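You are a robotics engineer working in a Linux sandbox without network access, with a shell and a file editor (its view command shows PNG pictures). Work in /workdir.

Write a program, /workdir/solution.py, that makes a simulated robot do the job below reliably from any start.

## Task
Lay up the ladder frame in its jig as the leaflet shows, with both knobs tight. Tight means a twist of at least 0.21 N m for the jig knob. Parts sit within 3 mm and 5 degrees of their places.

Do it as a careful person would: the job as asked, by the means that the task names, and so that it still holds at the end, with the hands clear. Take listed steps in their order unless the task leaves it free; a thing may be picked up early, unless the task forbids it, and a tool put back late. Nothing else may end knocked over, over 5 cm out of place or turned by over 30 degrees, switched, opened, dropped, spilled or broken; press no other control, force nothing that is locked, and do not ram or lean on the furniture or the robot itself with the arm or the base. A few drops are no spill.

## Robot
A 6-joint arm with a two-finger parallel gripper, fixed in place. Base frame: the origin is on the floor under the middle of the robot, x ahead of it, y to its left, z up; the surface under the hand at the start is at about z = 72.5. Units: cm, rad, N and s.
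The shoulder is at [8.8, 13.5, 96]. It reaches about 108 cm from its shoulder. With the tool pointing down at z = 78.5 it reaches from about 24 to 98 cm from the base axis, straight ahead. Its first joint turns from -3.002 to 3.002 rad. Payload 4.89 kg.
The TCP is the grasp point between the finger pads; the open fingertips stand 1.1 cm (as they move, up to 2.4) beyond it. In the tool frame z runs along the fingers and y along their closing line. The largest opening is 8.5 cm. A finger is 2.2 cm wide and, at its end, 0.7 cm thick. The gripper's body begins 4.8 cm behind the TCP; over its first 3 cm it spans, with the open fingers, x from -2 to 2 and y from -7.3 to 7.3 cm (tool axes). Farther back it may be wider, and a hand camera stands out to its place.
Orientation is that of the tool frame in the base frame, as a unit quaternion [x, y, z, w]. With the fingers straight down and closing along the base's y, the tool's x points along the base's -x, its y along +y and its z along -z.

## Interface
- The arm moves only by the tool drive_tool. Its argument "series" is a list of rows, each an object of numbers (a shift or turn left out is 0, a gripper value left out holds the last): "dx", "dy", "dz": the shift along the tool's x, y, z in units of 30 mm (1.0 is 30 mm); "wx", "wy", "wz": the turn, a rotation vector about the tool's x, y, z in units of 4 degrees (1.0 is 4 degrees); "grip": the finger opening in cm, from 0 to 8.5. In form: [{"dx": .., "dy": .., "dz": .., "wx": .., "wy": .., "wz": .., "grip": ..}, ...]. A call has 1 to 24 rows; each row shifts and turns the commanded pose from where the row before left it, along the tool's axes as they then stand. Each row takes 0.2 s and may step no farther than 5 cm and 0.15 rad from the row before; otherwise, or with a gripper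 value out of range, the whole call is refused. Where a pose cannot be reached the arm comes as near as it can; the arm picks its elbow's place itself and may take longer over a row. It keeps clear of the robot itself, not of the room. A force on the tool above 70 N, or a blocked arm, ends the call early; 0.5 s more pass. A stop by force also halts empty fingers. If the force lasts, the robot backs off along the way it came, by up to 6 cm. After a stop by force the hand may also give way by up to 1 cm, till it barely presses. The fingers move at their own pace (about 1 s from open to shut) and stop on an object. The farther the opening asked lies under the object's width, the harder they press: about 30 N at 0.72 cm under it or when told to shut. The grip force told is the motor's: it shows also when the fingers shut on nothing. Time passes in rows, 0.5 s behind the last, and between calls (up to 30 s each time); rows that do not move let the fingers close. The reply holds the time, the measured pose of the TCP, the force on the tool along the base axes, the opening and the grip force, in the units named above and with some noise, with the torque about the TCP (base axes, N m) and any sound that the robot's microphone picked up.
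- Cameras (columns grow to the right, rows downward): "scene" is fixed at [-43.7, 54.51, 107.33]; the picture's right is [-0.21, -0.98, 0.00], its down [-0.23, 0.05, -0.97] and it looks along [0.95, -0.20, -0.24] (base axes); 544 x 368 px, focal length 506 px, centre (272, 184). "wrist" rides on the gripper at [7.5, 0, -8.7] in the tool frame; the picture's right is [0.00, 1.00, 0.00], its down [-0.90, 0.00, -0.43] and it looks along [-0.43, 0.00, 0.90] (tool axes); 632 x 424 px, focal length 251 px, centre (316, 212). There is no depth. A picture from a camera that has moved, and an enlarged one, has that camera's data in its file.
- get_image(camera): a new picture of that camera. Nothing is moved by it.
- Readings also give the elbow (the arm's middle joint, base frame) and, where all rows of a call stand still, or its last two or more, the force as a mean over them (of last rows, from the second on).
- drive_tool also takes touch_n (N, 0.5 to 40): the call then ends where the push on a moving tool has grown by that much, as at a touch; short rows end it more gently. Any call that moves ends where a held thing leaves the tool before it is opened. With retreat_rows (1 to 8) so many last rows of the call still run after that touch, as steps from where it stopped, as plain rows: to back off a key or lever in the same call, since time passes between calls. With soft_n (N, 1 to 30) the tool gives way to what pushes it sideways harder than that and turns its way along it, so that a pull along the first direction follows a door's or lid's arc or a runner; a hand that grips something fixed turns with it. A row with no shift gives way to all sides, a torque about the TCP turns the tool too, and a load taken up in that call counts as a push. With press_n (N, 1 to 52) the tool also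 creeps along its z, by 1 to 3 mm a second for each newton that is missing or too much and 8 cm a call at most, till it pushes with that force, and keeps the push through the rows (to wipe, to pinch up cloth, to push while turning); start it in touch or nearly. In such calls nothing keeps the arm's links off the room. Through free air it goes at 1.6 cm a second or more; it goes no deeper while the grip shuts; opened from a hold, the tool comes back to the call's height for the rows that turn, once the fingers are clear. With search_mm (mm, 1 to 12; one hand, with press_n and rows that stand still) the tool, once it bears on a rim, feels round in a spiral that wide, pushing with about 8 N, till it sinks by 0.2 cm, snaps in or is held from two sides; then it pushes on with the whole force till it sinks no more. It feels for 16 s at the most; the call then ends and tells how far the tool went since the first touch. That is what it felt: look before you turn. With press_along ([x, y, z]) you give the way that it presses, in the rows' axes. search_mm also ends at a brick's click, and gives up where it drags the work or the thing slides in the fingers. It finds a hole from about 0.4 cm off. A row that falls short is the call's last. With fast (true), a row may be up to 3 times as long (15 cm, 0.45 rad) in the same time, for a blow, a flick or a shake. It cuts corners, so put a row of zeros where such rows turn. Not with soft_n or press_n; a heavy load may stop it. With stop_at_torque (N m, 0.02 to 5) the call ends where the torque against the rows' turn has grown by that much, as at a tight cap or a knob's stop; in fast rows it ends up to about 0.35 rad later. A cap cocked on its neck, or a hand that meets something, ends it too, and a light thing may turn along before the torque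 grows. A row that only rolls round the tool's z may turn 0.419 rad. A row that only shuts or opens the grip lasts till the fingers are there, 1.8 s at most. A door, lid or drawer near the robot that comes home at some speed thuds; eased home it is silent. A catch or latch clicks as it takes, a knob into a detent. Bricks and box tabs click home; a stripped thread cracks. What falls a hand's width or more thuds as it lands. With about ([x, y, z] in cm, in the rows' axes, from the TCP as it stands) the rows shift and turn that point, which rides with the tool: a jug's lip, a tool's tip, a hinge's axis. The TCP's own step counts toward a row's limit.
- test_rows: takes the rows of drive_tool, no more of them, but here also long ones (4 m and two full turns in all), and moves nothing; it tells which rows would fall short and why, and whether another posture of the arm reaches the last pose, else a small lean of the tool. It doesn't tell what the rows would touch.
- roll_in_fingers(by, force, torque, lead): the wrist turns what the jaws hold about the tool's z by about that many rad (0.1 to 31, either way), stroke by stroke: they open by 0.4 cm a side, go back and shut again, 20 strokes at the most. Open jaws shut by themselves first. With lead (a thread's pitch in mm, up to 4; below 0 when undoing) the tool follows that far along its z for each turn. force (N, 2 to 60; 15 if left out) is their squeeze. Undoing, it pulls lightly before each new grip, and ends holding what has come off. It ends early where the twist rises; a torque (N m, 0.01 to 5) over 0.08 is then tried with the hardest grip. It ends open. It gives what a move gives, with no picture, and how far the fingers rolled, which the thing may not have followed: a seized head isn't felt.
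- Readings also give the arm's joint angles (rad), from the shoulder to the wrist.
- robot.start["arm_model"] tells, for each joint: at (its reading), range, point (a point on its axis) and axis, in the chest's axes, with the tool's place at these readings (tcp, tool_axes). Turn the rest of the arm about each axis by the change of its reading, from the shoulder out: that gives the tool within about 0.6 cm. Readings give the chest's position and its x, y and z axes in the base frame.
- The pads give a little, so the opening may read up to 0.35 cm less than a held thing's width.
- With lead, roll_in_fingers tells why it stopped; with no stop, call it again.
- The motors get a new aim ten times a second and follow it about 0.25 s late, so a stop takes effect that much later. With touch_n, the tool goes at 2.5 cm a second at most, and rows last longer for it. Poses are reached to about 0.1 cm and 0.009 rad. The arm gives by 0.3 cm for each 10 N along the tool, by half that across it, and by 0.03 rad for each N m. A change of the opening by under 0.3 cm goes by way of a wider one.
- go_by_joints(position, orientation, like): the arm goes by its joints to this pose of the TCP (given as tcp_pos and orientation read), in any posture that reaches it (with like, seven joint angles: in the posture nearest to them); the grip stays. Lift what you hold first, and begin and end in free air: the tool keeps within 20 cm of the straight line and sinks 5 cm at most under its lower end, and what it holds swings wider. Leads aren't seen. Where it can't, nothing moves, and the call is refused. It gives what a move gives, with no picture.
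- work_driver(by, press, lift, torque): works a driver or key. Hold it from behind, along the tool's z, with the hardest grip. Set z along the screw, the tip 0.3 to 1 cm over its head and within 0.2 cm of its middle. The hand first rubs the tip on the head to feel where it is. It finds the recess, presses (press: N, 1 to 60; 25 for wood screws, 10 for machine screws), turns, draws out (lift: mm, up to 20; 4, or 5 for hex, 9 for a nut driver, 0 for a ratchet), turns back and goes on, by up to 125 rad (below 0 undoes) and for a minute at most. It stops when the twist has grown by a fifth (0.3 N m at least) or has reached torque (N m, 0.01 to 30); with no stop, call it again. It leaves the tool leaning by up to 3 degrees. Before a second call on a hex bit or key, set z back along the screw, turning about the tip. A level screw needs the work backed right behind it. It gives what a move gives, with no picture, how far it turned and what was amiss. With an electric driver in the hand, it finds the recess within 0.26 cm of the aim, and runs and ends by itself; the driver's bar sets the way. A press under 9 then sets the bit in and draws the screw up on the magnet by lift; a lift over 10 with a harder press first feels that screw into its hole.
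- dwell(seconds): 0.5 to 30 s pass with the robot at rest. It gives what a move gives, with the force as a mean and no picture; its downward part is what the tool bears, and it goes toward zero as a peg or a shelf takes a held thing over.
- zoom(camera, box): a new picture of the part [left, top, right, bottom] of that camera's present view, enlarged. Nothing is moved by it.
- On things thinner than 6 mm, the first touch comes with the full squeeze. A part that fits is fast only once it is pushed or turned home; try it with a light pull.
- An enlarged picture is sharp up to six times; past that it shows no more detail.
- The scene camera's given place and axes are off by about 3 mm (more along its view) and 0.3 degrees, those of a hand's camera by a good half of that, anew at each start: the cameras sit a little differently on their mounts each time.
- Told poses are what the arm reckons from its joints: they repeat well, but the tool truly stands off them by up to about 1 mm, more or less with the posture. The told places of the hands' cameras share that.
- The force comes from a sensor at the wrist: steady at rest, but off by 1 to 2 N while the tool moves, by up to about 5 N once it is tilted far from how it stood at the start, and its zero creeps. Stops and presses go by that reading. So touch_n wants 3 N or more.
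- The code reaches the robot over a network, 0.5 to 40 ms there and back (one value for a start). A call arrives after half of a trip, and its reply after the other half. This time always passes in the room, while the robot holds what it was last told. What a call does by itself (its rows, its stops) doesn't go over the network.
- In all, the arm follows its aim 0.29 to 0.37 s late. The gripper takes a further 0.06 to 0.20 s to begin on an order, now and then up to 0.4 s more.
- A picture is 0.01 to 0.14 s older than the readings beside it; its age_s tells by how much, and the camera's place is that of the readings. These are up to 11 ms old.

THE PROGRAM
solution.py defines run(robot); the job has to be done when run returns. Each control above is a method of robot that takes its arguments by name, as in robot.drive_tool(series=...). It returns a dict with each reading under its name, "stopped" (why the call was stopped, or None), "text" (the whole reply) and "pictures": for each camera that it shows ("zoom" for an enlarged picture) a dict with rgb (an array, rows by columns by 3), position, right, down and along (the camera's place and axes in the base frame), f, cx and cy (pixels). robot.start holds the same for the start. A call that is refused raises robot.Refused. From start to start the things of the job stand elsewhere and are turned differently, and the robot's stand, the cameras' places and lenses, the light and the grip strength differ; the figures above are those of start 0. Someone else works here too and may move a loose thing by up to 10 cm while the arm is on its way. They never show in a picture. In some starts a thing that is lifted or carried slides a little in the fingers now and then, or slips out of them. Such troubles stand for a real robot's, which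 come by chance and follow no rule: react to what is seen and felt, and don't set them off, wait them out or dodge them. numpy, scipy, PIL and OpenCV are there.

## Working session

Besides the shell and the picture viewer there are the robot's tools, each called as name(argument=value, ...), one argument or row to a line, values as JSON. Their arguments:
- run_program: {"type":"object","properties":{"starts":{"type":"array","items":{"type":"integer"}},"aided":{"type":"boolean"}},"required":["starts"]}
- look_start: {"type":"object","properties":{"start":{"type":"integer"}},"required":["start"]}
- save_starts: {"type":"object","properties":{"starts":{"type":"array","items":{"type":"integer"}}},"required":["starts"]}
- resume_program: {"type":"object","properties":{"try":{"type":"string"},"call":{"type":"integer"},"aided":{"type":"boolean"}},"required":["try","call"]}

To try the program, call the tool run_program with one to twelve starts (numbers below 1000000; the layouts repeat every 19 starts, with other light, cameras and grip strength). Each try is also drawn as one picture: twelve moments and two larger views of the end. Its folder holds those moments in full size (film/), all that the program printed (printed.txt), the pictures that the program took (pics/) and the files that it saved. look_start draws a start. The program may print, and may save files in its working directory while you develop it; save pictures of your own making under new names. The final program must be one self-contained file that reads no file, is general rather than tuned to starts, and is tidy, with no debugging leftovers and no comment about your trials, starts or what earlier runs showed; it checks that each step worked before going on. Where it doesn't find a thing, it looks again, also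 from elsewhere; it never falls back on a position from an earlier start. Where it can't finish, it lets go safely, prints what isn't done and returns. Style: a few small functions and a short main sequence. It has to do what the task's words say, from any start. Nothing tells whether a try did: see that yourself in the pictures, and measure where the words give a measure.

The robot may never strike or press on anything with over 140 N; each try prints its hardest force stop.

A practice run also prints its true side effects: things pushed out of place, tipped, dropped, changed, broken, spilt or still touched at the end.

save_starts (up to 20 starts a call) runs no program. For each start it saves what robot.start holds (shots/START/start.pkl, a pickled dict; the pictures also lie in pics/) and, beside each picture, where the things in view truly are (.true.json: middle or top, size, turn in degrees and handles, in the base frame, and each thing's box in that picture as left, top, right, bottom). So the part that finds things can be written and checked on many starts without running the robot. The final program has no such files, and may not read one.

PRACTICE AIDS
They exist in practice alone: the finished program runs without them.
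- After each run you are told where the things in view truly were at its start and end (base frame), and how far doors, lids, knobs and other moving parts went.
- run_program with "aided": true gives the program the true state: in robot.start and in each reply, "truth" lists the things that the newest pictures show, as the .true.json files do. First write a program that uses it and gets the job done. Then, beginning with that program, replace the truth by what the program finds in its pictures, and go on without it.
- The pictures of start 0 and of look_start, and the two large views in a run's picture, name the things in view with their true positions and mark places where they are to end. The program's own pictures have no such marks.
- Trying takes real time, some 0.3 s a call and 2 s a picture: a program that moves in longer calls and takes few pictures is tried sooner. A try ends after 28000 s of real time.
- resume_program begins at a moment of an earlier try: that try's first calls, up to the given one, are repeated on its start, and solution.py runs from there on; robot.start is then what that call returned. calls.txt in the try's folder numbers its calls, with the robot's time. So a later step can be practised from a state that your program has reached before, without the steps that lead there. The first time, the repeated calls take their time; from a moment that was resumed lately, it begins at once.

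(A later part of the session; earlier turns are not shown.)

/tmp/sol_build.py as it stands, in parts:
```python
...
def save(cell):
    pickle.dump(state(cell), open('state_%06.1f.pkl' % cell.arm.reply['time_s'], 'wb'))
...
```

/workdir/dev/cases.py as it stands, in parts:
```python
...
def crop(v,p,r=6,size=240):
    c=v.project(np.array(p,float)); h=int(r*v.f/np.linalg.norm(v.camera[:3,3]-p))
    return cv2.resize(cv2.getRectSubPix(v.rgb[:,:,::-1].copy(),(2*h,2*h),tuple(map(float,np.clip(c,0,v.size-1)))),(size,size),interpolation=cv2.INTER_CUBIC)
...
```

run_program(
  starts=[513,514,515,516,517,518,519,520,521,522,523,524],
)

```text
start 513: the program ran to its end; ended at 1143 s after 535 calls; force stops 0; side effects: none; picture: runs/036_start513/film.png
truly, at the start (base frame, cm): jig pin middle [83.7, -10.1, 75.2], turned 90.0 degrees; flanged bush middle [91.9, 19.8, 74.3], turned 36.0 degrees; jig pin middle [40.9, 17.7, 76.4], turned -141.0 degrees; flanged bush middle [79.8, 27.0, 74.3], turned 153.0 degrees; jig pin middle [83.1, -1.6, 75.2], turned -2.0 degrees; flanged bush middle [58.8, 0.9, 73.4], turned 59.0 degrees; jig pin middle [51.2, 8.3, 76.4], turned -49.0 degrees; flanged bush middle [101.5, 11.1, 74.3], turned 18.0 degrees; side rail middle [36.8, 41.7, 73.7], turned 45.0 degrees; slotted end tube middle [19.2, 47.2, 73.7], turned 15.0 degrees; lifting lug middle [77.0, 10.2, 76.2], turned -41.0 degrees; bridge clamp middle [35.5, 23.4, 73.1], turned -47.0 degrees; side rail middle [33.6, 48.1, 73.7], turned 51.0 degrees; slotted end tube middle [29.2, 65.9, 73.7], turned -171.0 degrees; lifting lug middle [79.9, 13.6, 76.2], turned -41.0 degrees; bridge clamp middle [51.6, 8.6, 73.1], turned -63.0 degrees
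truly, at the end (base frame, cm): jig pin middle [69.5, 25.3, 77.0], turned 121.0 degrees; flanged bush middle [49.9, 41.9, 78.1], turned 66.0 degrees; jig pin middle [40.1, 27.6, 77.0], turned -147.0 degrees; flanged bush middle [39.6, 31.5, 78.1], turned -161.0 degrees; jig pin middle [56.0, 11.8, 77.0], turned 13.0 degrees; flanged bush middle [70.0, 21.7, 78.1], turned 82.0 degrees; jig pin middle [53.7, 41.2, 77.0], turned -21.0 degrees; flanged bush middle [59.7, 11.2, 78.1], turned 23.0 degrees; side rail middle [59.9, 31.7, 77.3], turned -45.0 degrees; slotted end tube middle [44.5, 37.0, 77.3], turned 45.0 degrees; lifting lug middle [44.5, 37.0, 79.3], turned 45.0 degrees; bridge clamp middle [49.6, 31.7, 79.2], turned 45.0 degrees; side rail middle [49.7, 21.3, 77.3], turned -45.0 degrees; slotted end tube middle [65.2, 16.1, 77.3], turned -135.0 degrees; lifting lug middle [65.2, 16.0, 79.3], turned 44.0 degrees; bridge clamp middle [59.9, 21.3, 79.2], turned 47.0 degrees
Trying again: the part slipped out of the fingers.
The frame is laid up and clamped.

start 514: the program ran to its end; ended at 1133 s after 550 calls; force stops 0; side effects: none; picture: runs/036_start514/film.png
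truly, at the start (base frame, cm): jig pin middle [82.7, 13.5, 75.2], turned -9.0 degrees; flanged bush middle [76.7, 37.1, 74.3], turned 23.0 degrees; jig pin middle [46.9, 16.9, 76.4], turned -4.0 degrees; flanged bush middle [52.7, 17.5, 74.3], turned -62.0 degrees; jig pin middle [45.4, 12.6, 75.2], turned 75.0 degrees; flanged bush middle [74.4, 17.2, 74.3], turned 133.0 degrees; jig pin middle [61.3, 0.9, 75.2], turned -34.0 degrees; flanged bush middle [89.2, 28.4, 74.3], turned 19.0 degrees; side rail middle [29.7, 55.9, 73.7], turned 45.0 degrees; slotted end tube middle [9.8, 63.3, 73.7], turned 34.0 degrees; lifting lug middle [71.1, 24.4, 76.2], turned -45.0 degrees; bridge clamp middle [28.5, 36.3, 73.1], turned -39.0 degrees; side rail middle [27.8, 63.6, 73.7], turned 52.0 degrees; slotted end tube middle [25.2, 84.3, 73.7], turned -129.0 degrees; lifting lug middle [74.2, 27.6, 76.2], turned -45.0 degrees; bridge clamp middle [42.4, 21.6, 73.1], turned -44.0 degrees
truly, at the end (base frame, cm): jig pin middle [62.4, 39.5, 77.0], turned 18.0 degrees; flanged bush middle [42.8, 55.9, 78.1], turned 39.0 degrees; jig pin middle [33.0, 41.8, 77.0], turned 11.0 degrees; flanged bush middle [32.5, 45.5, 78.1], turned 85.0 degrees; jig pin middle [46.6, 55.4, 77.0], turned 124.0 degrees; flanged bush middle [52.7, 25.3, 78.1], turned -167.0 degrees; jig pin middle [48.9, 26.0, 77.0], turned 11.0 degrees; flanged bush middle [62.9, 35.6, 78.1], turned 53.0 degrees; side rail middle [52.8, 45.8, 77.3], turned -45.0 degrees; slotted end tube middle [37.3, 51.1, 77.3], turned 45.0 degrees; lifting lug middle [37.4, 51.1, 79.3], turned 45.0 degrees; bridge clamp middle [42.5, 45.9, 79.2], turned 45.0 degrees; side rail middle [42.6, 35.4, 77.3], turned -45.0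 degrees; slotted end tube middle [58.2, 30.3, 77.3], turned -135.0 degrees; lifting lug middle [58.2, 30.3, 79.3], turned 45.0 degrees; bridge clamp middle [53.0, 35.4, 79.2], turned 45.0 degrees
Trying again: the part slipped out of the fingers.
Trying again: the part slipped out of the fingers.
The frame is laid up and clamped.

start 515: the program ran to its end; ended at 1008 s after 495 calls; force stops 0; side effects: none; picture: runs/036_start515/film.png
truly, at the start (base frame, cm): jig pin middle [83.9, 3.5, 75.2], turned 119.0 degrees; flanged bush middle [81.8, 38.9, 74.3], turned -51.0 degrees; jig pin middle [60.5, 8.3, 75.2], turned -22.0 degrees; flanged bush middle [73.7, -0.3, 74.3], turned -49.0 degrees; jig pin middle [60.3, 16.8, 75.2], turned -55.0 degrees; flanged bush middle [91.6, 29.8, 74.3], turned 59.0 degrees; jig pin middle [70.1, 24.7, 75.2], turned 70.0 degrees; flanged bush middle [79.9, -3.9, 74.3], turned 35.0 degrees; side rail middle [35.0, 53.7, 73.7], turned 40.0 degrees; slotted end tube middle [26.3, 65.3, 73.7], turned 38.0 degrees; lifting lug middle [78.1, 24.4, 76.2], turned -45.0 degrees; bridge clamp middle [11.4, 66.3, 73.1], turned 54.0 degrees; side rail middle [32.4, 61.6, 73.7], turned 43.0 degrees; slotted end tube middle [36.8, 79.8, 73.7], turned 71.0 degrees; lifting lug middle [81.3, 27.6, 76.2], turned -45.0 degrees; bridge clamp middle [47.7, 22.5, 73.1], turned -58.0 degrees
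truly, at the end (base frame, cm): jig pin middle [69.5, 39.5, 77.0], turned 135.0 degrees; flanged bush middle [39.6, 45.6, 78.1], turned -6.0 degrees; jig pin middle [56.0, 25.9, 77.0], turned -8.0 degrees; flanged bush middle [59.7, 25.4, 78.1], turned -18.0 degrees; jig pin middle [40.1, 41.8, 77.0], turned -23.0 degrees; flanged bush middle [50.0, 55.9, 78.1], turned 59.0 degrees; jig pin middle [53.7, 55.3, 77.0], turned 117.0 degrees; flanged bush middle [70.1, 35.8, 78.1], turned 111.0 degrees; side rail middle [60.0, 45.8, 77.3], turned -45.0 degrees; slotted end tube middle [44.4, 51.1, 77.3], turned 45.0 degrees; lifting lug middle [44.5, 51.1, 79.3], turned 45.0 degrees; bridge clamp middle [60.1, 35.5, 79.2], turned 45.0 degrees; side rail middle [49.6, 35.5, 77.3], turned -45.0 degrees; slotted end tube middle [65.1, 30.2, 77.3], turned 45.0 degrees; lifting lug middle [65.1, 30.2, 79.3], turned 45.0 degrees; bridge clamp middle [49.6, 45.9, 79.2], turned 45.0 degrees
The frame is laid up and clamped.

start 516: the program ran to its end; ended at 1135 s after 539 calls; force stops 0; side effects: none; picture: runs/036_start516/film.png
truly, at the start (base frame, cm): jig pin middle [39.0, 27.4, 75.2], turned 77.0 degrees; flanged bush middle [84.2, 43.0, 74.3], turned -98.0 degrees; jig pin middle [54.2, 16.4, 76.4], turned -30.0 degrees; flanged bush middle [93.0, 14.7, 74.3], turned 91.0 degrees; jig pin middle [71.9, 18.4, 75.2], turned 123.0 degrees; flanged bush middle [80.3, 39.1, 74.3], turned -88.0 degrees; jig pin middle [93.3, 3.5, 75.2], turned 104.0 degrees; flanged bush middle [79.4, 28.3, 74.3], turned 47.0 degrees; side rail middle [40.3, 52.3, 73.7], turned 45.0 degrees; slotted end tube middle [18.3, 63.2, 73.7], turned 44.0 degrees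; lifting lug middle [85.2, 23.4, 76.2], turned -44.0 degrees; bridge clamp middle [39.9, 34.8, 73.1], turned -51.0 degrees; side rail middle [37.4, 57.6, 73.7], turned 40.0 degrees; slotted end tube middle [37.0, 83.0, 73.7], turned -38.0 degrees; lifting lug middle [88.4, 26.6, 76.2], turned -44.0 degrees; bridge clamp middle [54.0, 17.2, 73.1], turned -57.0 degrees
truly, at the end (base frame, cm): jig pin middle [43.7, 38.3, 77.0], turned 92.0 degrees; flanged bush middle [53.5, 52.4, 78.1], turned -82.0 degrees; jig pin middle [57.2, 51.8, 77.0], turned 2.0 degrees; flanged bush middle [73.6, 32.3, 78.1], turned 152.0 degrees; jig pin middle [59.5, 22.4, 77.0], turned 139.0 degrees; flanged bush middle [43.1, 42.1, 78.1], turned -43.0 degrees; jig pin middle [73.0, 36.0, 77.0], turned 119.0 degrees; flanged bush middle [63.3, 21.9, 78.1], turned 107.0 degrees; side rail middle [63.5, 42.3, 77.3], turned -45.0 degrees; slotted end tube middle [47.9, 47.5, 77.3], turned 45.0 degrees; lifting lug middle [47.9, 47.6, 79.3], turned 45.0 degrees; bridge clamp middle [63.6, 31.9, 79.2], turned 45.0 degrees; side rail middle [53.2, 32.0, 77.3], turned -45.0 degrees; slotted end tube middle [68.7, 26.6, 77.3], turned -135.0 degrees; lifting lug middle [68.7, 26.6, 79.3], turned 45.0 degrees; bridge clamp middle [53.1, 42.3, 79.2], turned 45.0 degrees
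Trying again: the fingers did not get the rail.
The frame is laid up and clamped.

start 517: the program ran to its end; ended at 1141 s after 518 calls; force stops 0; side effects: none; picture: runs/036_start517/film.png
truly, at the start (base frame, cm): jig pin middle [73.8, 4.1, 75.2], turned 21.0 degrees; flanged bush middle [41.6, 35.2, 74.3], turned 172.0 degrees; jig pin middle [84.0, 36.3, 75.2], turned -47.0 degrees; flanged bush middle [70.6, 27.2, 74.3], turned 51.0 degrees; jig pin middle [78.3, 35.3, 75.2], turned -11.0 degrees; flanged bush middle [73.9, -2.3, 74.3], turned 112.0 degrees; jig pin middle [58.0, 12.5, 73.5], turned 43.0 degrees; flanged bush middle [52.6, 12.2, 74.3], turned -51.0 degrees; side rail middle [37.9, 57.6, 73.7], turned 40.0 degrees; slotted end tube middle [20.3, 62.7, 73.7], turned -172.0 degrees; lifting lug middle [78.1, 24.4, 76.2], turned -45.0 degrees; bridge clamp middle [33.2, 34.1, 73.1], turned -46.0 degrees; side rail middle [30.3, 59.2, 73.7], turned 45.0 degrees; slotted end tube middle [35.6, 80.8, 73.7], turned -128.0 degrees; lifting lug middle [81.3, 27.6, 76.2], turned -45.0 degrees; bridge clamp middle [50.3, 21.8, 73.1], turned -49.0 degrees
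truly, at the end (base frame, cm): jig pin middle [55.9, 26.0, 77.0], turned 36.0 degrees; flanged bush middle [70.1, 35.8, 78.1], turned -174.0 degrees; jig pin middle [53.6, 55.4, 77.0], turned -17.0 degrees; flanged bush middle [50.0, 55.9, 78.1], turned 125.0 degrees; jig pin middle [40.1, 41.8, 77.0], turned 19.0 degrees; flanged bush middle [59.8, 25.4, 78.1], turned 142.0 degrees; jig pin middle [69.5, 39.5, 77.0], turned 94.0 degrees; flanged bush middle [39.6, 45.6, 78.1], turned 9.0 degrees; side rail middle [60.0, 45.8, 77.3], turned -45.0 degrees; slotted end tube middle [44.4, 51.1, 77.3], turned -135.0 degrees; lifting lug middle [44.4, 51.0, 79.3], turned 45.0 degrees; bridge clamp middle [49.6, 45.9, 79.2], turned 45.0 degrees; side rail middle [49.6, 35.5, 77.3], turned -45.0 degrees; slotted end tube middle [65.2, 30.2, 77.3], turned -135.0 degrees; lifting lug middle [65.2, 30.2, 79.3], turned 45.0 degrees; bridge clamp middle [60.1, 35.4, 79.2], turned 45.0 degrees
The frame is laid up and clamped.

start 518: the program ran to its end; ended at 1032 s after 506 calls; force stops 0; side effects: none; picture: runs/036_start518/film.png
truly, at the start (base frame, cm): jig pin middle [75.1, 5.2, 75.2], turned -179.0 degrees; flanged bush middle [77.8, 38.3, 74.3], turned 154.0 degrees; jig pin middle [87.5, 0.3, 75.2], turned 159.0 degrees; flanged bush middle [66.3, -0.9, 74.3], turned 22.0 degrees; jig pin middle [72.2, 44.2, 75.2], turned 148.0 degrees; flanged bush middle [102.6, 21.7, 74.3], turned 151.0 degrees; jig pin middle [62.4, 8.8, 75.2], turned -94.0 degrees; flanged bush middle [66.1, 16.1, 74.3], turned 49.0 degrees; side rail middle [44.2, 54.5, 73.7], turned 46.0 degrees; slotted end tube middle [20.4, 56.2, 73.7], turned -31.0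 degrees; lifting lug middle [81.7, 20.9, 76.2], turned -45.0 degrees; bridge clamp middle [40.1, 33.4, 73.1], turned -38.0 degrees; side rail middle [40.5, 58.5, 73.7], turned 46.0 degrees; slotted end tube middle [29.7, 71.5, 73.7], turned 109.0 degrees; lifting lug middle [84.9, 24.0, 76.2], turned -45.0 degrees; bridge clamp middle [53.4, 19.3, 73.1], turned -40.0 degrees
truly, at the end (base frame, cm): jig pin middle [59.5, 22.4, 77.0], turned -151.0 degrees; flanged bush middle [53.5, 52.4, 78.1], turned 143.0 degrees; jig pin middle [73.0, 36.0, 77.0], turned -171.0 degrees; flanged bush middle [63.2, 21.8, 78.1], turned 50.0 degrees; jig pin middle [43.7, 38.2, 77.0], turned 149.0 degrees; flanged bush middle [73.7, 32.3, 78.1], turned -165.0 degrees; jig pin middle [57.2, 51.8, 77.0], turned -62.0 degrees; flanged bush middle [43.1, 42.0, 78.1], turned 154.0 degrees; side rail middle [53.2, 31.9, 77.3], turned -45.0 degrees; slotted end tube middle [47.9, 47.5, 77.3], turned -135.0 degrees; lifting lug middle [48.0, 47.6, 79.3], turned 45.0 degrees; bridge clamp middle [63.5, 31.9, 79.2], turned -135.0 degrees; side rail middle [63.5, 42.3, 77.3], turned -45.0 degrees; slotted end tube middle [68.7, 26.7, 77.3], turned 45.0 degrees; lifting lug middle [68.8, 26.7, 79.3], turned 45.0 degrees; bridge clamp middle [53.1, 42.4, 79.2], turned 45.0 degrees
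The frame is laid up and clamped.

start 519: the program ran to its end; ended at 1105 s after 520 calls; force stops 0; side effects: none; picture: runs/036_start519/film.png
truly, at the start (base frame, cm): jig pin middle [71.7, 3.5, 75.2], turned 146.0 degrees; flanged bush middle [42.4, 27.5, 74.3], turned -146.0 degrees; jig pin middle [51.1, 12.8, 75.2], turned -70.0 degrees; flanged bush middle [77.7, 41.1, 74.3], turned 133.0 degrees; jig pin middle [74.3, 33.9, 75.2], turned 48.0 degrees; flanged bush middle [29.0, 30.0, 74.3], turned -50.0 degrees; jig pin middle [38.3, 19.2, 75.2], turned 70.0 degrees; side rail middle [28.0, 53.9, 73.7], turned 46.0 degrees; slotted end tube middle [5.5, 67.8, 73.7], turned 92.0 degrees; lifting lug middle [71.1, 24.4, 76.2], turned -45.0 degrees; bridge clamp middle [30.8, 37.1, 73.1], turned -33.0 degrees; side rail middle [28.9, 65.5, 73.7], turned 51.0 degrees; slotted end tube middle [22.5, 78.0, 73.7], turned 94.0 degrees; lifting lug middle [74.2, 27.6, 76.2], turned -45.0 degrees; bridge clamp middle [43.3, 20.6, 73.1], turned -45.0 degrees; plain middle tube middle [81.5, 7.4, 73.7], turned 132.0 degrees
truly, at the end (base frame, cm): jig pin middle [62.4, 39.5, 77.0], turned -169.0 degrees; flanged bush middle [63.1, 35.8, 78.1], turned -132.0 degrees; jig pin middle [48.9, 26.0, 77.0], turned -57.0 degrees; flanged bush middle [42.9, 55.9, 78.1], turned 142.0 degrees; jig pin middle [46.6, 55.3, 77.0], turned 80.0 degrees; flanged bush middle [32.5, 45.6, 78.1], turned -20.0 degrees; jig pin middle [33.0, 41.8, 77.0], turned 100.0 degrees; flanged bush middle [52.7, 25.4, 78.1], turned 169.0 degrees; side rail middle [53.0, 45.8, 77.3], turned -45.0 degrees; slotted end tube middle [58.1, 30.3, 77.3], turned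 45.0 degrees; lifting lug middle [37.4, 51.1, 79.3], turned 45.0 degrees; bridge clamp middle [53.0, 35.4, 79.2], turned 45.0 degrees; side rail middle [42.6, 35.5, 77.3], turned -45.0 degrees; slotted end tube middle [37.4, 51.1, 77.3], turned 45.0 degrees; lifting lug middle [58.2, 30.3, 79.3], turned 45.0 degrees; bridge clamp middle [42.5, 46.0, 79.2], turned 45.0 degrees
The frame is laid up and clamped.

start 520: the program ran to its end; ended at 1070 s after 506 calls; force stops 0; side effects: none; picture: runs/036_start520/film.png
truly, at the start (base frame, cm): jig pin middle [60.5, 7.1, 75.2], turned 108.0 degrees; flanged bush middle [87.5, 14.5, 74.3], turned -109.0 degrees; jig pin middle [67.1, -2.3, 75.2], turned 154.0 degrees; flanged bush middle [80.5, 5.6, 74.3], turned -108.0 degrees; jig pin middle [66.4, 15.6, 75.2], turned -142.0 degrees; flanged bush middle [70.2, 18.3, 74.3], turned 103.0 degrees; jig pin middle [50.0, 21.4, 75.2], turned -16.0 degrees; flanged bush middle [84.1, 8.9, 74.3], turned -132.0 degrees; side rail middle [41.3, 54.7, 73.7], turned 43.0 degrees; slotted end tube middle [21.0, 58.1, 73.7], turned 12.0 degrees; lifting lug middle [81.7, 20.9, 76.2], turned -45.0 degrees; bridge clamp middle [37.2, 31.4, 73.1], turned -47.0 degrees; side rail middle [34.4, 57.4, 73.7], turned 51.0 degrees; slotted end tube middle [37.3, 76.8, 73.7], turned 164.0 degrees; lifting lug middle [84.9, 24.0, 76.2], turned -45.0 degrees; bridge clamp middle [54.0, 19.3, 73.1], turned -55.0 degrees
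truly, at the end (base frame, cm): jig pin middle [59.5, 22.4, 77.0], turned 124.0 degrees; flanged bush middle [43.1, 42.1, 78.1], turned -53.0 degrees; jig pin middle [73.1, 36.0, 77.0], turned -174.0 degrees; flanged bush middle [63.2, 21.8, 78.1], turned -81.0 degrees; jig pin middle [57.2, 51.8, 77.0], turned -112.0 degrees; flanged bush middle [73.6, 32.2, 78.1], turned -143.0 degrees; jig pin middle [43.6, 38.3, 77.0], turned 1.0 degrees; flanged bush middle [53.5, 52.4, 78.1], turned -104.0 degrees; side rail middle [63.5, 42.3, 77.3], turned -45.0 degrees; slotted end tube middle [47.9, 47.5, 77.3], turned 45.0 degrees; lifting lug middle [48.0, 47.5, 79.3], turned 45.0 degrees; bridge clamp middle [53.2, 42.4, 79.2], turned 45.0 degrees; side rail middle [53.1, 32.0, 77.3], turned -45.0 degrees; slotted end tube middle [68.8, 26.7, 77.3], turned -135.0 degrees; lifting lug middle [68.8, 26.8, 79.3], turned 45.0 degrees; bridge clamp middle [63.5, 31.9, 79.2], turned 45.0 degrees
The frame is laid up and clamped.

start 521: the program ran to its end; ended at 1296 s after 575 calls; force stops 0; side effects: none; picture: runs/036_start521/film.png
truly, at the start (base frame, cm): jig pin middle [43.2, 31.4, 75.2], turned 86.0 degrees; flanged bush middle [88.1, 19.7, 74.3], turned 166.0 degrees; jig pin middle [58.2, 12.5, 75.2], turned -36.0 degrees; flanged bush middle [71.3, 49.7, 74.4], turned 147.0 degrees; jig pin middle [51.1, 24.6, 76.4], turned -162.0 degrees; flanged bush middle [94.5, 13.6, 74.3], turned 45.0 degrees; jig pin middle [74.2, 31.5, 73.5], turned 118.0 degrees; flanged bush middle [86.4, 39.6, 74.3], turned 92.0 degrees; side rail middle [40.1, 60.1, 73.7], turned 42.0 degrees; slotted end tube middle [20.1, 71.2, 73.7], turned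 6.0 degrees; lifting lug middle [81.7, 27.9, 76.2], turned -45.0 degrees; bridge clamp middle [37.2, 38.7, 73.1], turned 113.0 degrees; side rail middle [33.6, 64.7, 73.7], turned 45.0 degrees; slotted end tube middle [39.6, 83.8, 73.7], turned 89.0 degrees; lifting lug middle [84.9, 31.1, 76.2], turned -45.0 degrees; bridge clamp middle [53.3, 21.0, 73.1], turned -48.0 degrees
truly, at the end (base frame, cm): jig pin middle [43.7, 45.3, 77.0], turned 91.0 degrees; flanged bush middle [53.5, 59.4, 78.1], turned -163.0 degrees; jig pin middle [59.5, 29.5, 77.0], turned -22.0 degrees; flanged bush middle [73.7, 39.3, 78.1], turned 73.0 degrees; jig pin middle [57.2, 58.9, 77.0], turned -135.0 degrees; flanged bush middle [63.3, 28.9, 78.1], turned 60.0 degrees; jig pin middle [73.0, 43.0, 77.0], turned -161.0 degrees; flanged bush middle [43.1, 49.1, 78.1], turned 141.0 degrees; side rail middle [63.6, 49.3, 77.3], turned -45.0 degrees; slotted end tube middle [68.8, 33.8, 77.3], turned 45.0 degrees; lifting lug middle [48.0, 54.6, 79.3], turned 45.0 degrees; bridge clamp middle [53.1, 49.4, 79.2], turned 45.0 degrees; side rail middle [53.2, 39.0, 77.3], turned -45.0 degrees; slotted end tube middle [47.9, 54.6, 77.3], turned 45.0 degrees; lifting lug middle [68.7, 33.8, 79.3], turned 45.0 degrees; bridge clamp middle [63.6, 39.0, 79.2], turned 45.0 degrees
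Trying again: the part slipped out of the fingers.
The frame is laid up and clamped.

start 522: the program ran to its end; ended at 1062 s after 498 calls; force stops 0; side effects: none; picture: runs/036_start522/film.png
truly, at the start (base frame, cm): jig pin middle [54.5, 11.4, 75.2], turned 76.0 degrees; flanged bush middle [54.0, 21.9, 73.4], turned -171.0 degrees; jig pin middle [50.3, 14.8, 75.2], turned -66.0 degrees; flanged bush middle [79.3, 0.4, 74.3], turned -14.0 degrees; jig pin middle [62.5, 19.7, 75.2], turned -159.0 degrees; flanged bush middle [62.5, 5.3, 74.3], turned -66.0 degrees; jig pin middle [67.2, 0.6, 75.2], turned -112.0 degrees; flanged bush middle [77.7, 40.9, 74.3], turned -124.0 degrees; side rail middle [59.7, 60.5, 73.7], turned -45.0 degrees; slotted end tube middle [12.3, 61.5, 73.7], turned -1.0 degrees; lifting lug middle [78.1, 24.4, 76.2], turned -45.0 degrees; bridge clamp middle [23.7, 46.9, 73.1], turned -51.0 degrees; side rail middle [34.7, 66.1, 73.7], turned 41.0 degrees; slotted end tube middle [40.2, 82.6, 73.7], turned -127.0 degrees; lifting lug middle [81.3, 27.6, 76.2], turned -45.0 degrees; bridge clamp middle [50.3, 20.6, 73.1], turned -45.0 degrees
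truly, at the end (base frame, cm): jig pin middle [56.0, 25.9, 77.0], turned 91.0 degrees; flanged bush middle [70.2, 35.7, 78.1], turned 0.0 degrees; jig pin middle [40.1, 41.8, 77.0], turned -38.0 degrees; flanged bush middle [59.8, 25.4, 78.1], turned 14.0 degrees; jig pin middle [53.7, 55.3, 77.0], turned -83.0 degrees; flanged bush middle [50.0, 55.9, 78.1], turned -50.0 degrees; jig pin middle [69.5, 39.5, 77.0], turned -83.0 degrees; flanged bush middle [39.6, 45.6, 78.1], turned -80.0 degrees; side rail middle [60.0, 45.8, 77.3], turned -45.0 degrees; slotted end tube middle [65.2, 30.2, 77.3], turned 45.0 degrees; lifting lug middle [44.4, 51.0, 79.3], turned 45.0 degrees; bridge clamp middle [60.0, 35.4, 79.2], turned -135.0 degrees; side rail middle [49.7, 35.4, 77.3], turned -45.0 degrees; slotted end tube middle [44.4, 51.1, 77.3], turned -135.0 degrees; lifting lug middle [65.2, 30.2, 79.3], turned 45.0 degrees; bridge clamp middle [49.6, 45.9, 79.2], turned 45.0 degrees
The frame is laid up and clamped.

start 523: the program ran to its end; ended at 1095 s after 529 calls; force stops 0; side effects: none; picture: runs/036_start523/film.png
truly, at the start (base frame, cm): jig pin middle [47.7, 26.7, 76.4], turned -86.0 degrees; flanged bush middle [67.8, 51.4, 74.3], turned 119.0 degrees; jig pin middle [61.4, 6.6, 75.2], turned -159.0 degrees; flanged bush middle [81.1, 12.0, 74.3], turned -49.0 degrees; jig pin middle [79.3, -0.8, 75.2], turned 140.0 degrees; flanged bush middle [71.7, 46.3, 74.3], turned -67.0 degrees; jig pin middle [86.3, 30.5, 75.2], turned 46.0 degrees; flanged bush middle [77.5, 34.9, 74.3], turned 148.0 degrees; side rail middle [36.7, 55.2, 73.7], turned 47.0 degrees; slotted end tube middle [22.3, 59.0, 73.7], turned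 45.0 degrees; lifting lug middle [77.2, 22.2, 76.2], turned -48.0 degrees; bridge clamp middle [47.1, 21.1, 73.1], turned -46.0 degrees; side rail middle [37.4, 66.7, 73.7], turned -134.0 degrees; slotted end tube middle [19.5, 67.3, 73.7], turned 1.0 degrees; lifting lug middle [80.6, 25.2, 76.2], turned -48.0 degrees; bridge clamp middle [52.6, 22.3, 73.1], turned -47.0 degrees
truly, at the end (base frame, cm): jig pin middle [40.1, 41.8, 77.0], turned -73.0 degrees; flanged bush middle [39.6, 45.6, 78.1], turned 148.0 degrees; jig pin middle [56.0, 25.9, 77.0], turned -143.0 degrees; flanged bush middle [70.1, 35.8, 78.1], turned 14.0 degrees; jig pin middle [69.5, 39.5, 77.0], turned 165.0 degrees; flanged bush middle [49.9, 56.0, 78.1], turned -69.0 degrees; jig pin middle [53.7, 55.4, 77.0], turned 77.0 degrees; flanged bush middle [59.8, 25.4, 78.1], turned -167.0 degrees; side rail middle [60.0, 45.9, 77.3], turned -45.0 degrees; slotted end tube middle [44.5, 51.1, 77.3], turned 45.0 degrees; lifting lug middle [44.5, 51.2, 79.3], turned 45.0 degrees; bridge clamp middle [49.6, 45.9, 79.2], turned 45.0 degrees; side rail middle [49.7, 35.4, 77.3], turned 135.0 degrees; slotted end tube middle [65.3, 30.3, 77.3], turned 45.0 degrees; lifting lug middle [65.2, 30.3, 79.3], turned 45.0 degrees; bridge clamp middle [60.0, 35.5, 79.2], turned 45.0 degrees
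The frame is laid up and clamped.

start 524: the program ran to its end; ended at 1162 s after 556 calls; force stops 0; side effects: none; picture: runs/036_start524/film.png
truly, at the start (base frame, cm): jig pin middle [79.8, 17.7, 75.2], turned 63.0 degrees; flanged bush middle [45.5, 19.8, 74.3], turned 44.0 degrees; jig pin middle [48.2, 27.0, 75.2], turned 83.0 degrees; flanged bush middle [79.1, 39.6, 74.3], turned -68.0 degrees; jig pin middle [38.6, 29.3, 75.2], turned -95.0 degrees; flanged bush middle [67.4, 54.9, 74.3], turned -91.0 degrees; jig pin middle [58.5, 11.2, 75.2], turned -24.0 degrees; flanged bush middle [82.6, 33.4, 74.3], turned -79.0 degrees; side rail middle [22.6, 75.6, 73.7], turned -148.0 degrees; slotted end tube middle [22.3, 60.5, 73.7], turned 27.0 degrees; lifting lug middle [78.1, 24.4, 76.2], turned -45.0 degrees; bridge clamp middle [31.3, 43.3, 73.1], turned 141.0 degrees; side rail middle [42.0, 66.4, 73.7], turned -126.0 degrees; slotted end tube middle [47.7, 83.1, 73.7], turned -136.0 degrees; lifting lug middle [81.3, 27.6, 76.2], turned -45.0 degrees; bridge clamp middle [50.3, 20.6, 73.1], turned -45.0 degrees
truly, at the end (base frame, cm): jig pin middle [69.5, 39.5, 77.0], turned 79.0 degrees; flanged bush middle [39.6, 45.7, 78.1], turned 83.0 degrees; jig pin middle [53.7, 55.4, 77.0], turned 85.0 degrees; flanged bush middle [59.6, 25.4, 78.1], turned -68.0 degrees; jig pin middle [40.1, 41.8, 77.0], turned -95.0 degrees; flanged bush middle [50.0, 55.9, 78.1], turned -82.0 degrees; jig pin middle [55.9, 26.0, 77.0], turned 2.0 degrees; flanged bush middle [70.2, 35.7, 78.1], turned -64.0 degrees; side rail middle [49.6, 35.5, 77.3], turned 135.0 degrees; slotted end tube middle [44.4, 51.1, 77.3], turned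 45.0 degrees; lifting lug middle [44.5, 51.2, 79.3], turned 45.0 degrees; bridge clamp middle [60.0, 35.4, 79.2], turned -135.0 degrees; side rail middle [60.0, 45.8, 77.3], turned 135.0 degrees; slotted end tube middle [65.2, 30.2, 77.3], turned -135.0 degrees; lifting lug middle [65.2, 30.2, 79.3], turned 45.0 degrees; bridge clamp middle [49.6, 45.9, 79.2], turned 45.0 degrees
Trying again: the rail does not sit right.
Trying again: the end tube is not where it was.
The frame is laid up and clamped.
```

```bash
cd /workdir; ls runs/036_start513 | head -20; for s in $(seq 513 524); do echo -n "$s: "; grep -c roll_in runs/036_start$s/calls.txt; done; grep roll_in runs/036_start513/calls.txt | cut -c1-220; python - <<'E'
from PIL import Image
im=Image.new('RGB',(1800,1600))
for i,s in enumerate(range(513,525)):
    im.paste(Image.open('runs/036_start%d/film.png'%s).crop((660,600,1260,1000)),((i%3)*600,(i//3)*400))
im.save('/tmp/m.png')
E
```

```text
calls.txt
film
film.png
pics
printed.txt
solution.py
513: 6
514: 6
515: 6
516: 6
517: 6
518: 6
519: 6
520: 6
521: 6
522: 6
523: 6
524: 6
477 800.4 s roll_in_fingers
478 864.9 s roll_in_fingers
479 901.8 s roll_in_fingers
527 1036.9 s roll_in_fingers
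528 1101.7 s roll_in_fingers
529 1137.9 s roll_in_fingers
```

View /tmp/m.png

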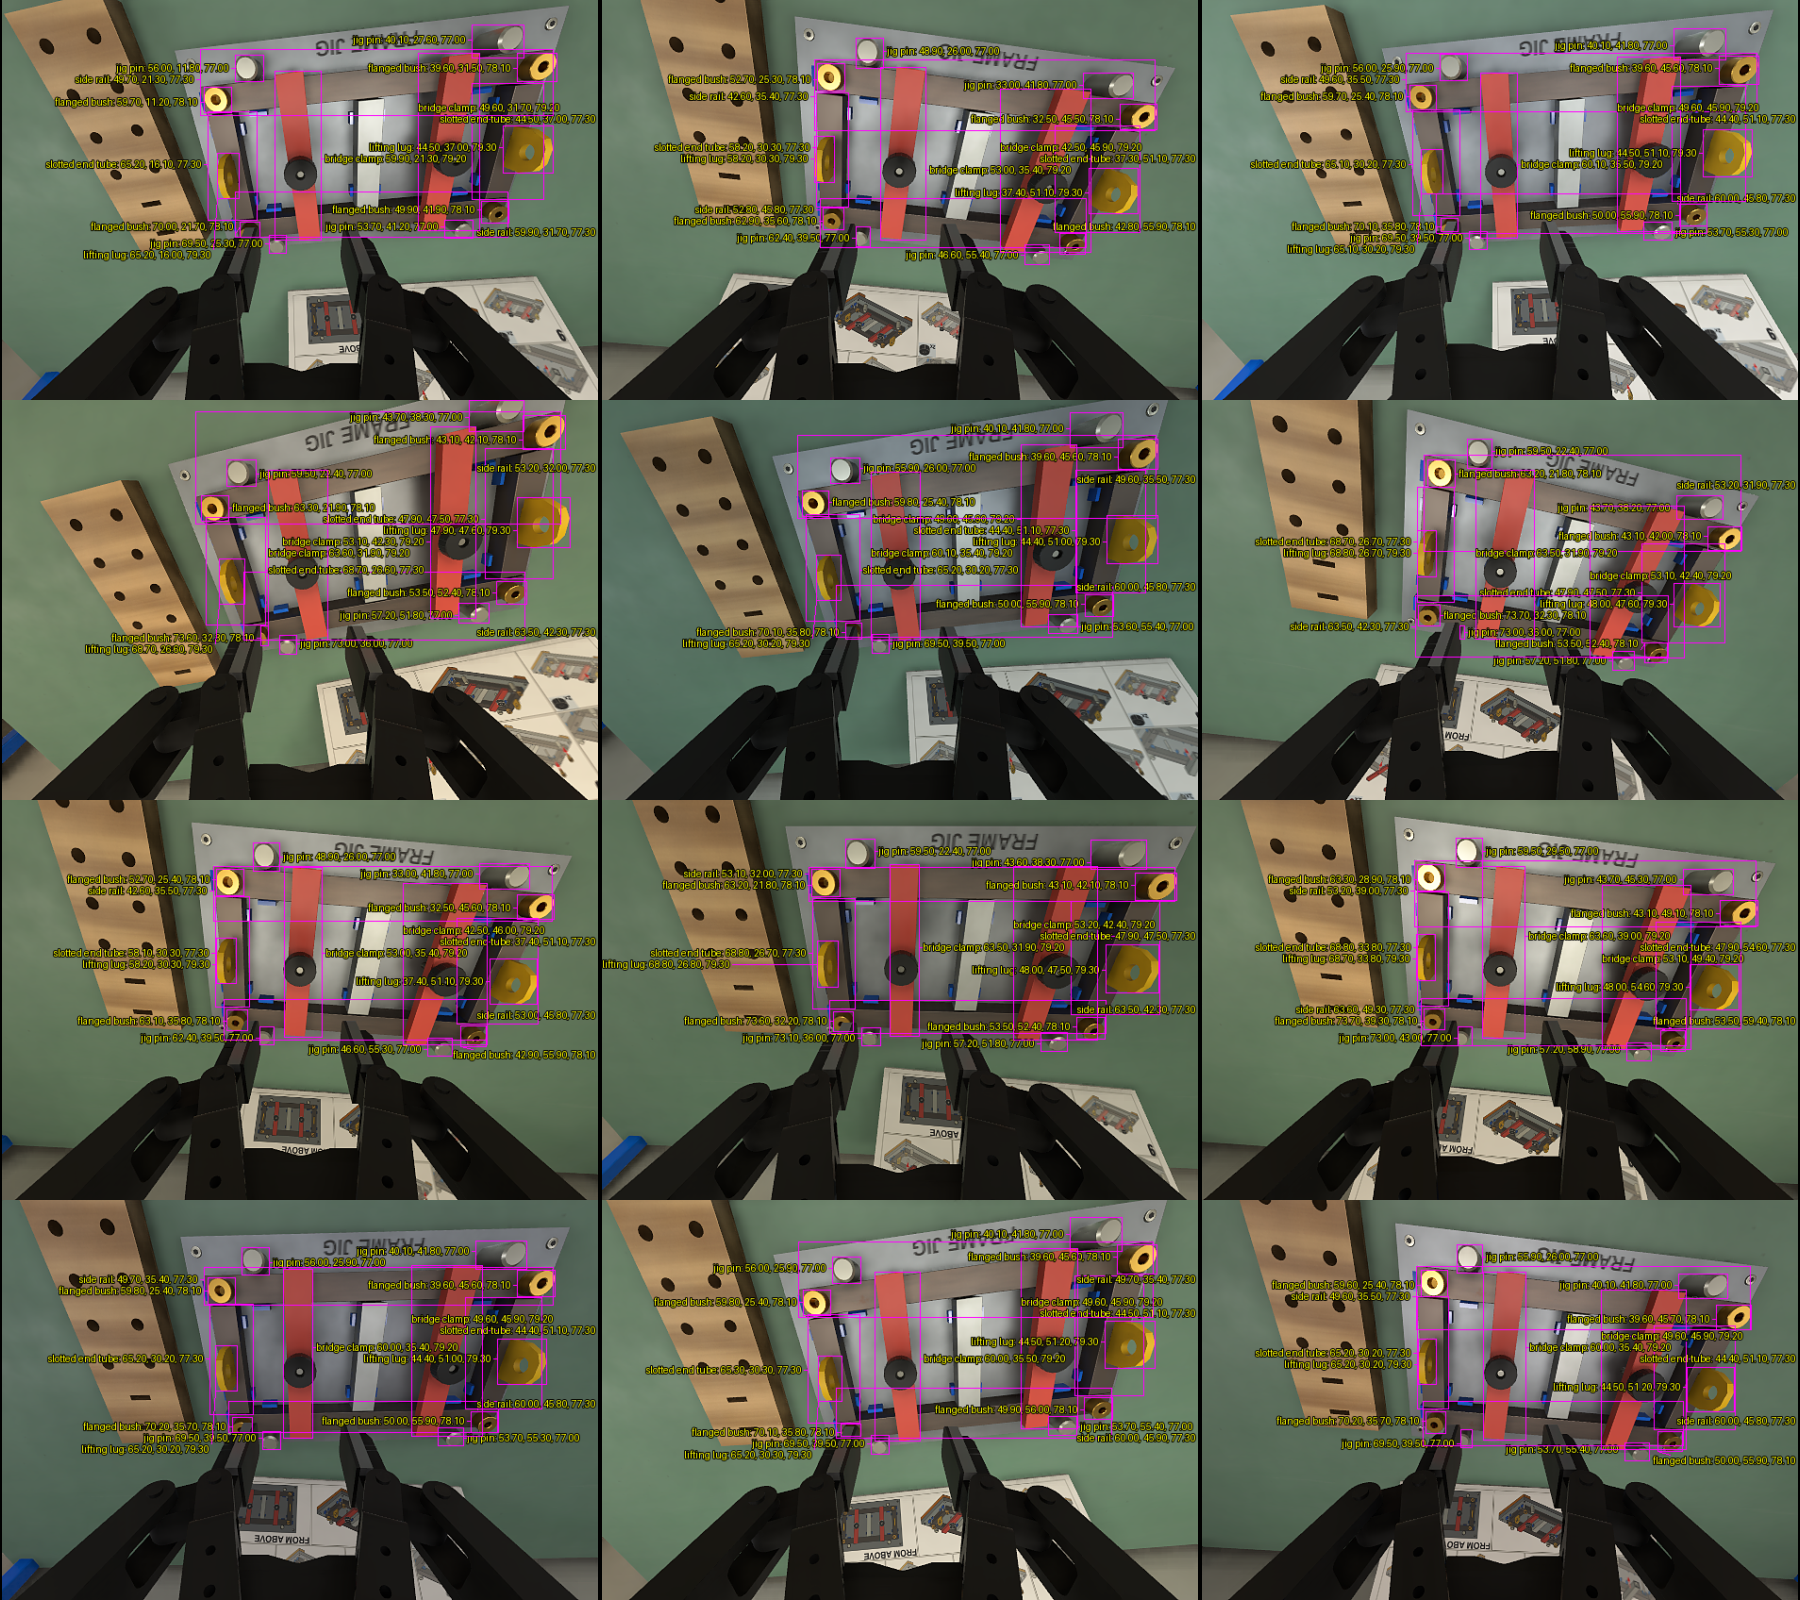

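```bash
cd /workdir; cat runs/036_start524/printed.txt; awk '$2>180 && $2<420' runs/036_start524/calls.txt | awk '{printf "%s:%s:%s ", $1,$2,substr($4,1,3)}'; echo; python - <<'E'
from PIL import Image
im=Image.new('RGB',(1260,1200))
for i,s in enumerate((524,516)):
    im.paste(Image.open('runs/036_start%d/film.png'%s).crop((0,0,1260,600)),(0,i*600))
im.save('/tmp/m.png')
E
```

```text
Trying again: the rail does not sit right.
Trying again: the end tube is not where it was.
The frame is laid up and clamped.
115:181.1:dri 116:181.2:get 117:181.2:zoo 118:182.8:dri 119:182.9:get 120:182.9:zoo 121:184.4:dri 122:186.9:dri 123:188.7:dri 124:190.2:dri 125:191.3:dri 126:192.8:dri 127:192.8:get 128:192.9:zoo 129:194.3:dri 130:197.6:dri 131:197.6:get 132:197.7:zoo 133:198.9:dri 134:201.6:dri 135:204.7:dri 136:206.2:dri 137:207.6:dri 138:212.7:dri 139:212.8:get 140:212.8:zoo 141:214.0:dri 142:214.0:get 143:214.1:zoo 144:215.2:dri 145:219.0:dri 146:220.1:dri 147:221.4:dri 148:222.9:dri 149:224.1:dri 150:227.0:dri 151:227.0:get 152:227.1:zoo 153:232.8:dri 154:232.8:get 155:232.8:zoo 156:234.4:dri 157:238.3:dri 158:238.3:get 159:238.3:zoo 160:240.2:dri 161:243.0:dri 162:246.1:dri 163:247.6:dri 164:249.1:dri 165:255.3:dri 166:257.3:dri 167:257.3:get 168:257.3:zoo 169:258.6:dri 170:258.6:get 171:258.6:zoo 172:259.7:dri 173:263.3:dri 174:280.6:dri 175:281.7:dri 176:284.4:dri 177:285.9:dri 178:287.2:dri 179:290.2:dri 180:290.2:get 181:290.2:zoo 182:295.7:dri 183:295.7:get 184:295.8:zoo 185:301.4:dri 186:301.4:get 187:301.4:zoo 188:303.3:dri 189:307.4:dri 190:307.4:get 191:309.4:dri 192:309.4:get 193:311.4:dri 194:311.4:get 195:325.3:dri 196:325.4:get 197:325.4:zoo 198:329.9:dri 199:329.9:get 200:330.0:zoo 201:342.8:dri 202:347.7:dri 203:347.7:get 204:347.7:zoo 205:348.9:dri 206:351.6:dri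 207:354.8:dri 208:356.1:dri 209:357.4:dri 210:359.9:dri 211:359.9:get 212:359.9:zoo 213:361.2:dri 214:361.2:get 215:361.2:zoo 216:362.2:dri 217:366.2:dri 218:367.3:dri 219:369.2:dri 220:370.7:dri 221:371.8:dri 222:374.8:dri 223:374.8:get 224:374.8:zoo 225:380.3:dri 226:380.3:get 227:380.3:zoo 228:381.7:dri 229:385.2:dri 230:385.2:get 231:385.3:zoo 232:386.6:dri 233:388.4:dri 234:391.5:dri 235:392.8:dri 236:394.1:dri 237:398.2:dri 238:398.3:get 239:398.3:zoo 240:399.6:dri 241:399.6:get 242:399.6:zoo 243:400.7:dri 244:403.9:dri 245:405.1:dri 246:406.6:dri 247:407.7:dri 248:409.6:dri 249:409.7:get 250:409.7:zoo 251:410.9:dri 252:413.6:dri 253:413.6:get 254:413.6:zoo 255:415.4:dri 256:417.4:dri 257:417.4:get 258:419.3:dri 259:419.3:get 
```

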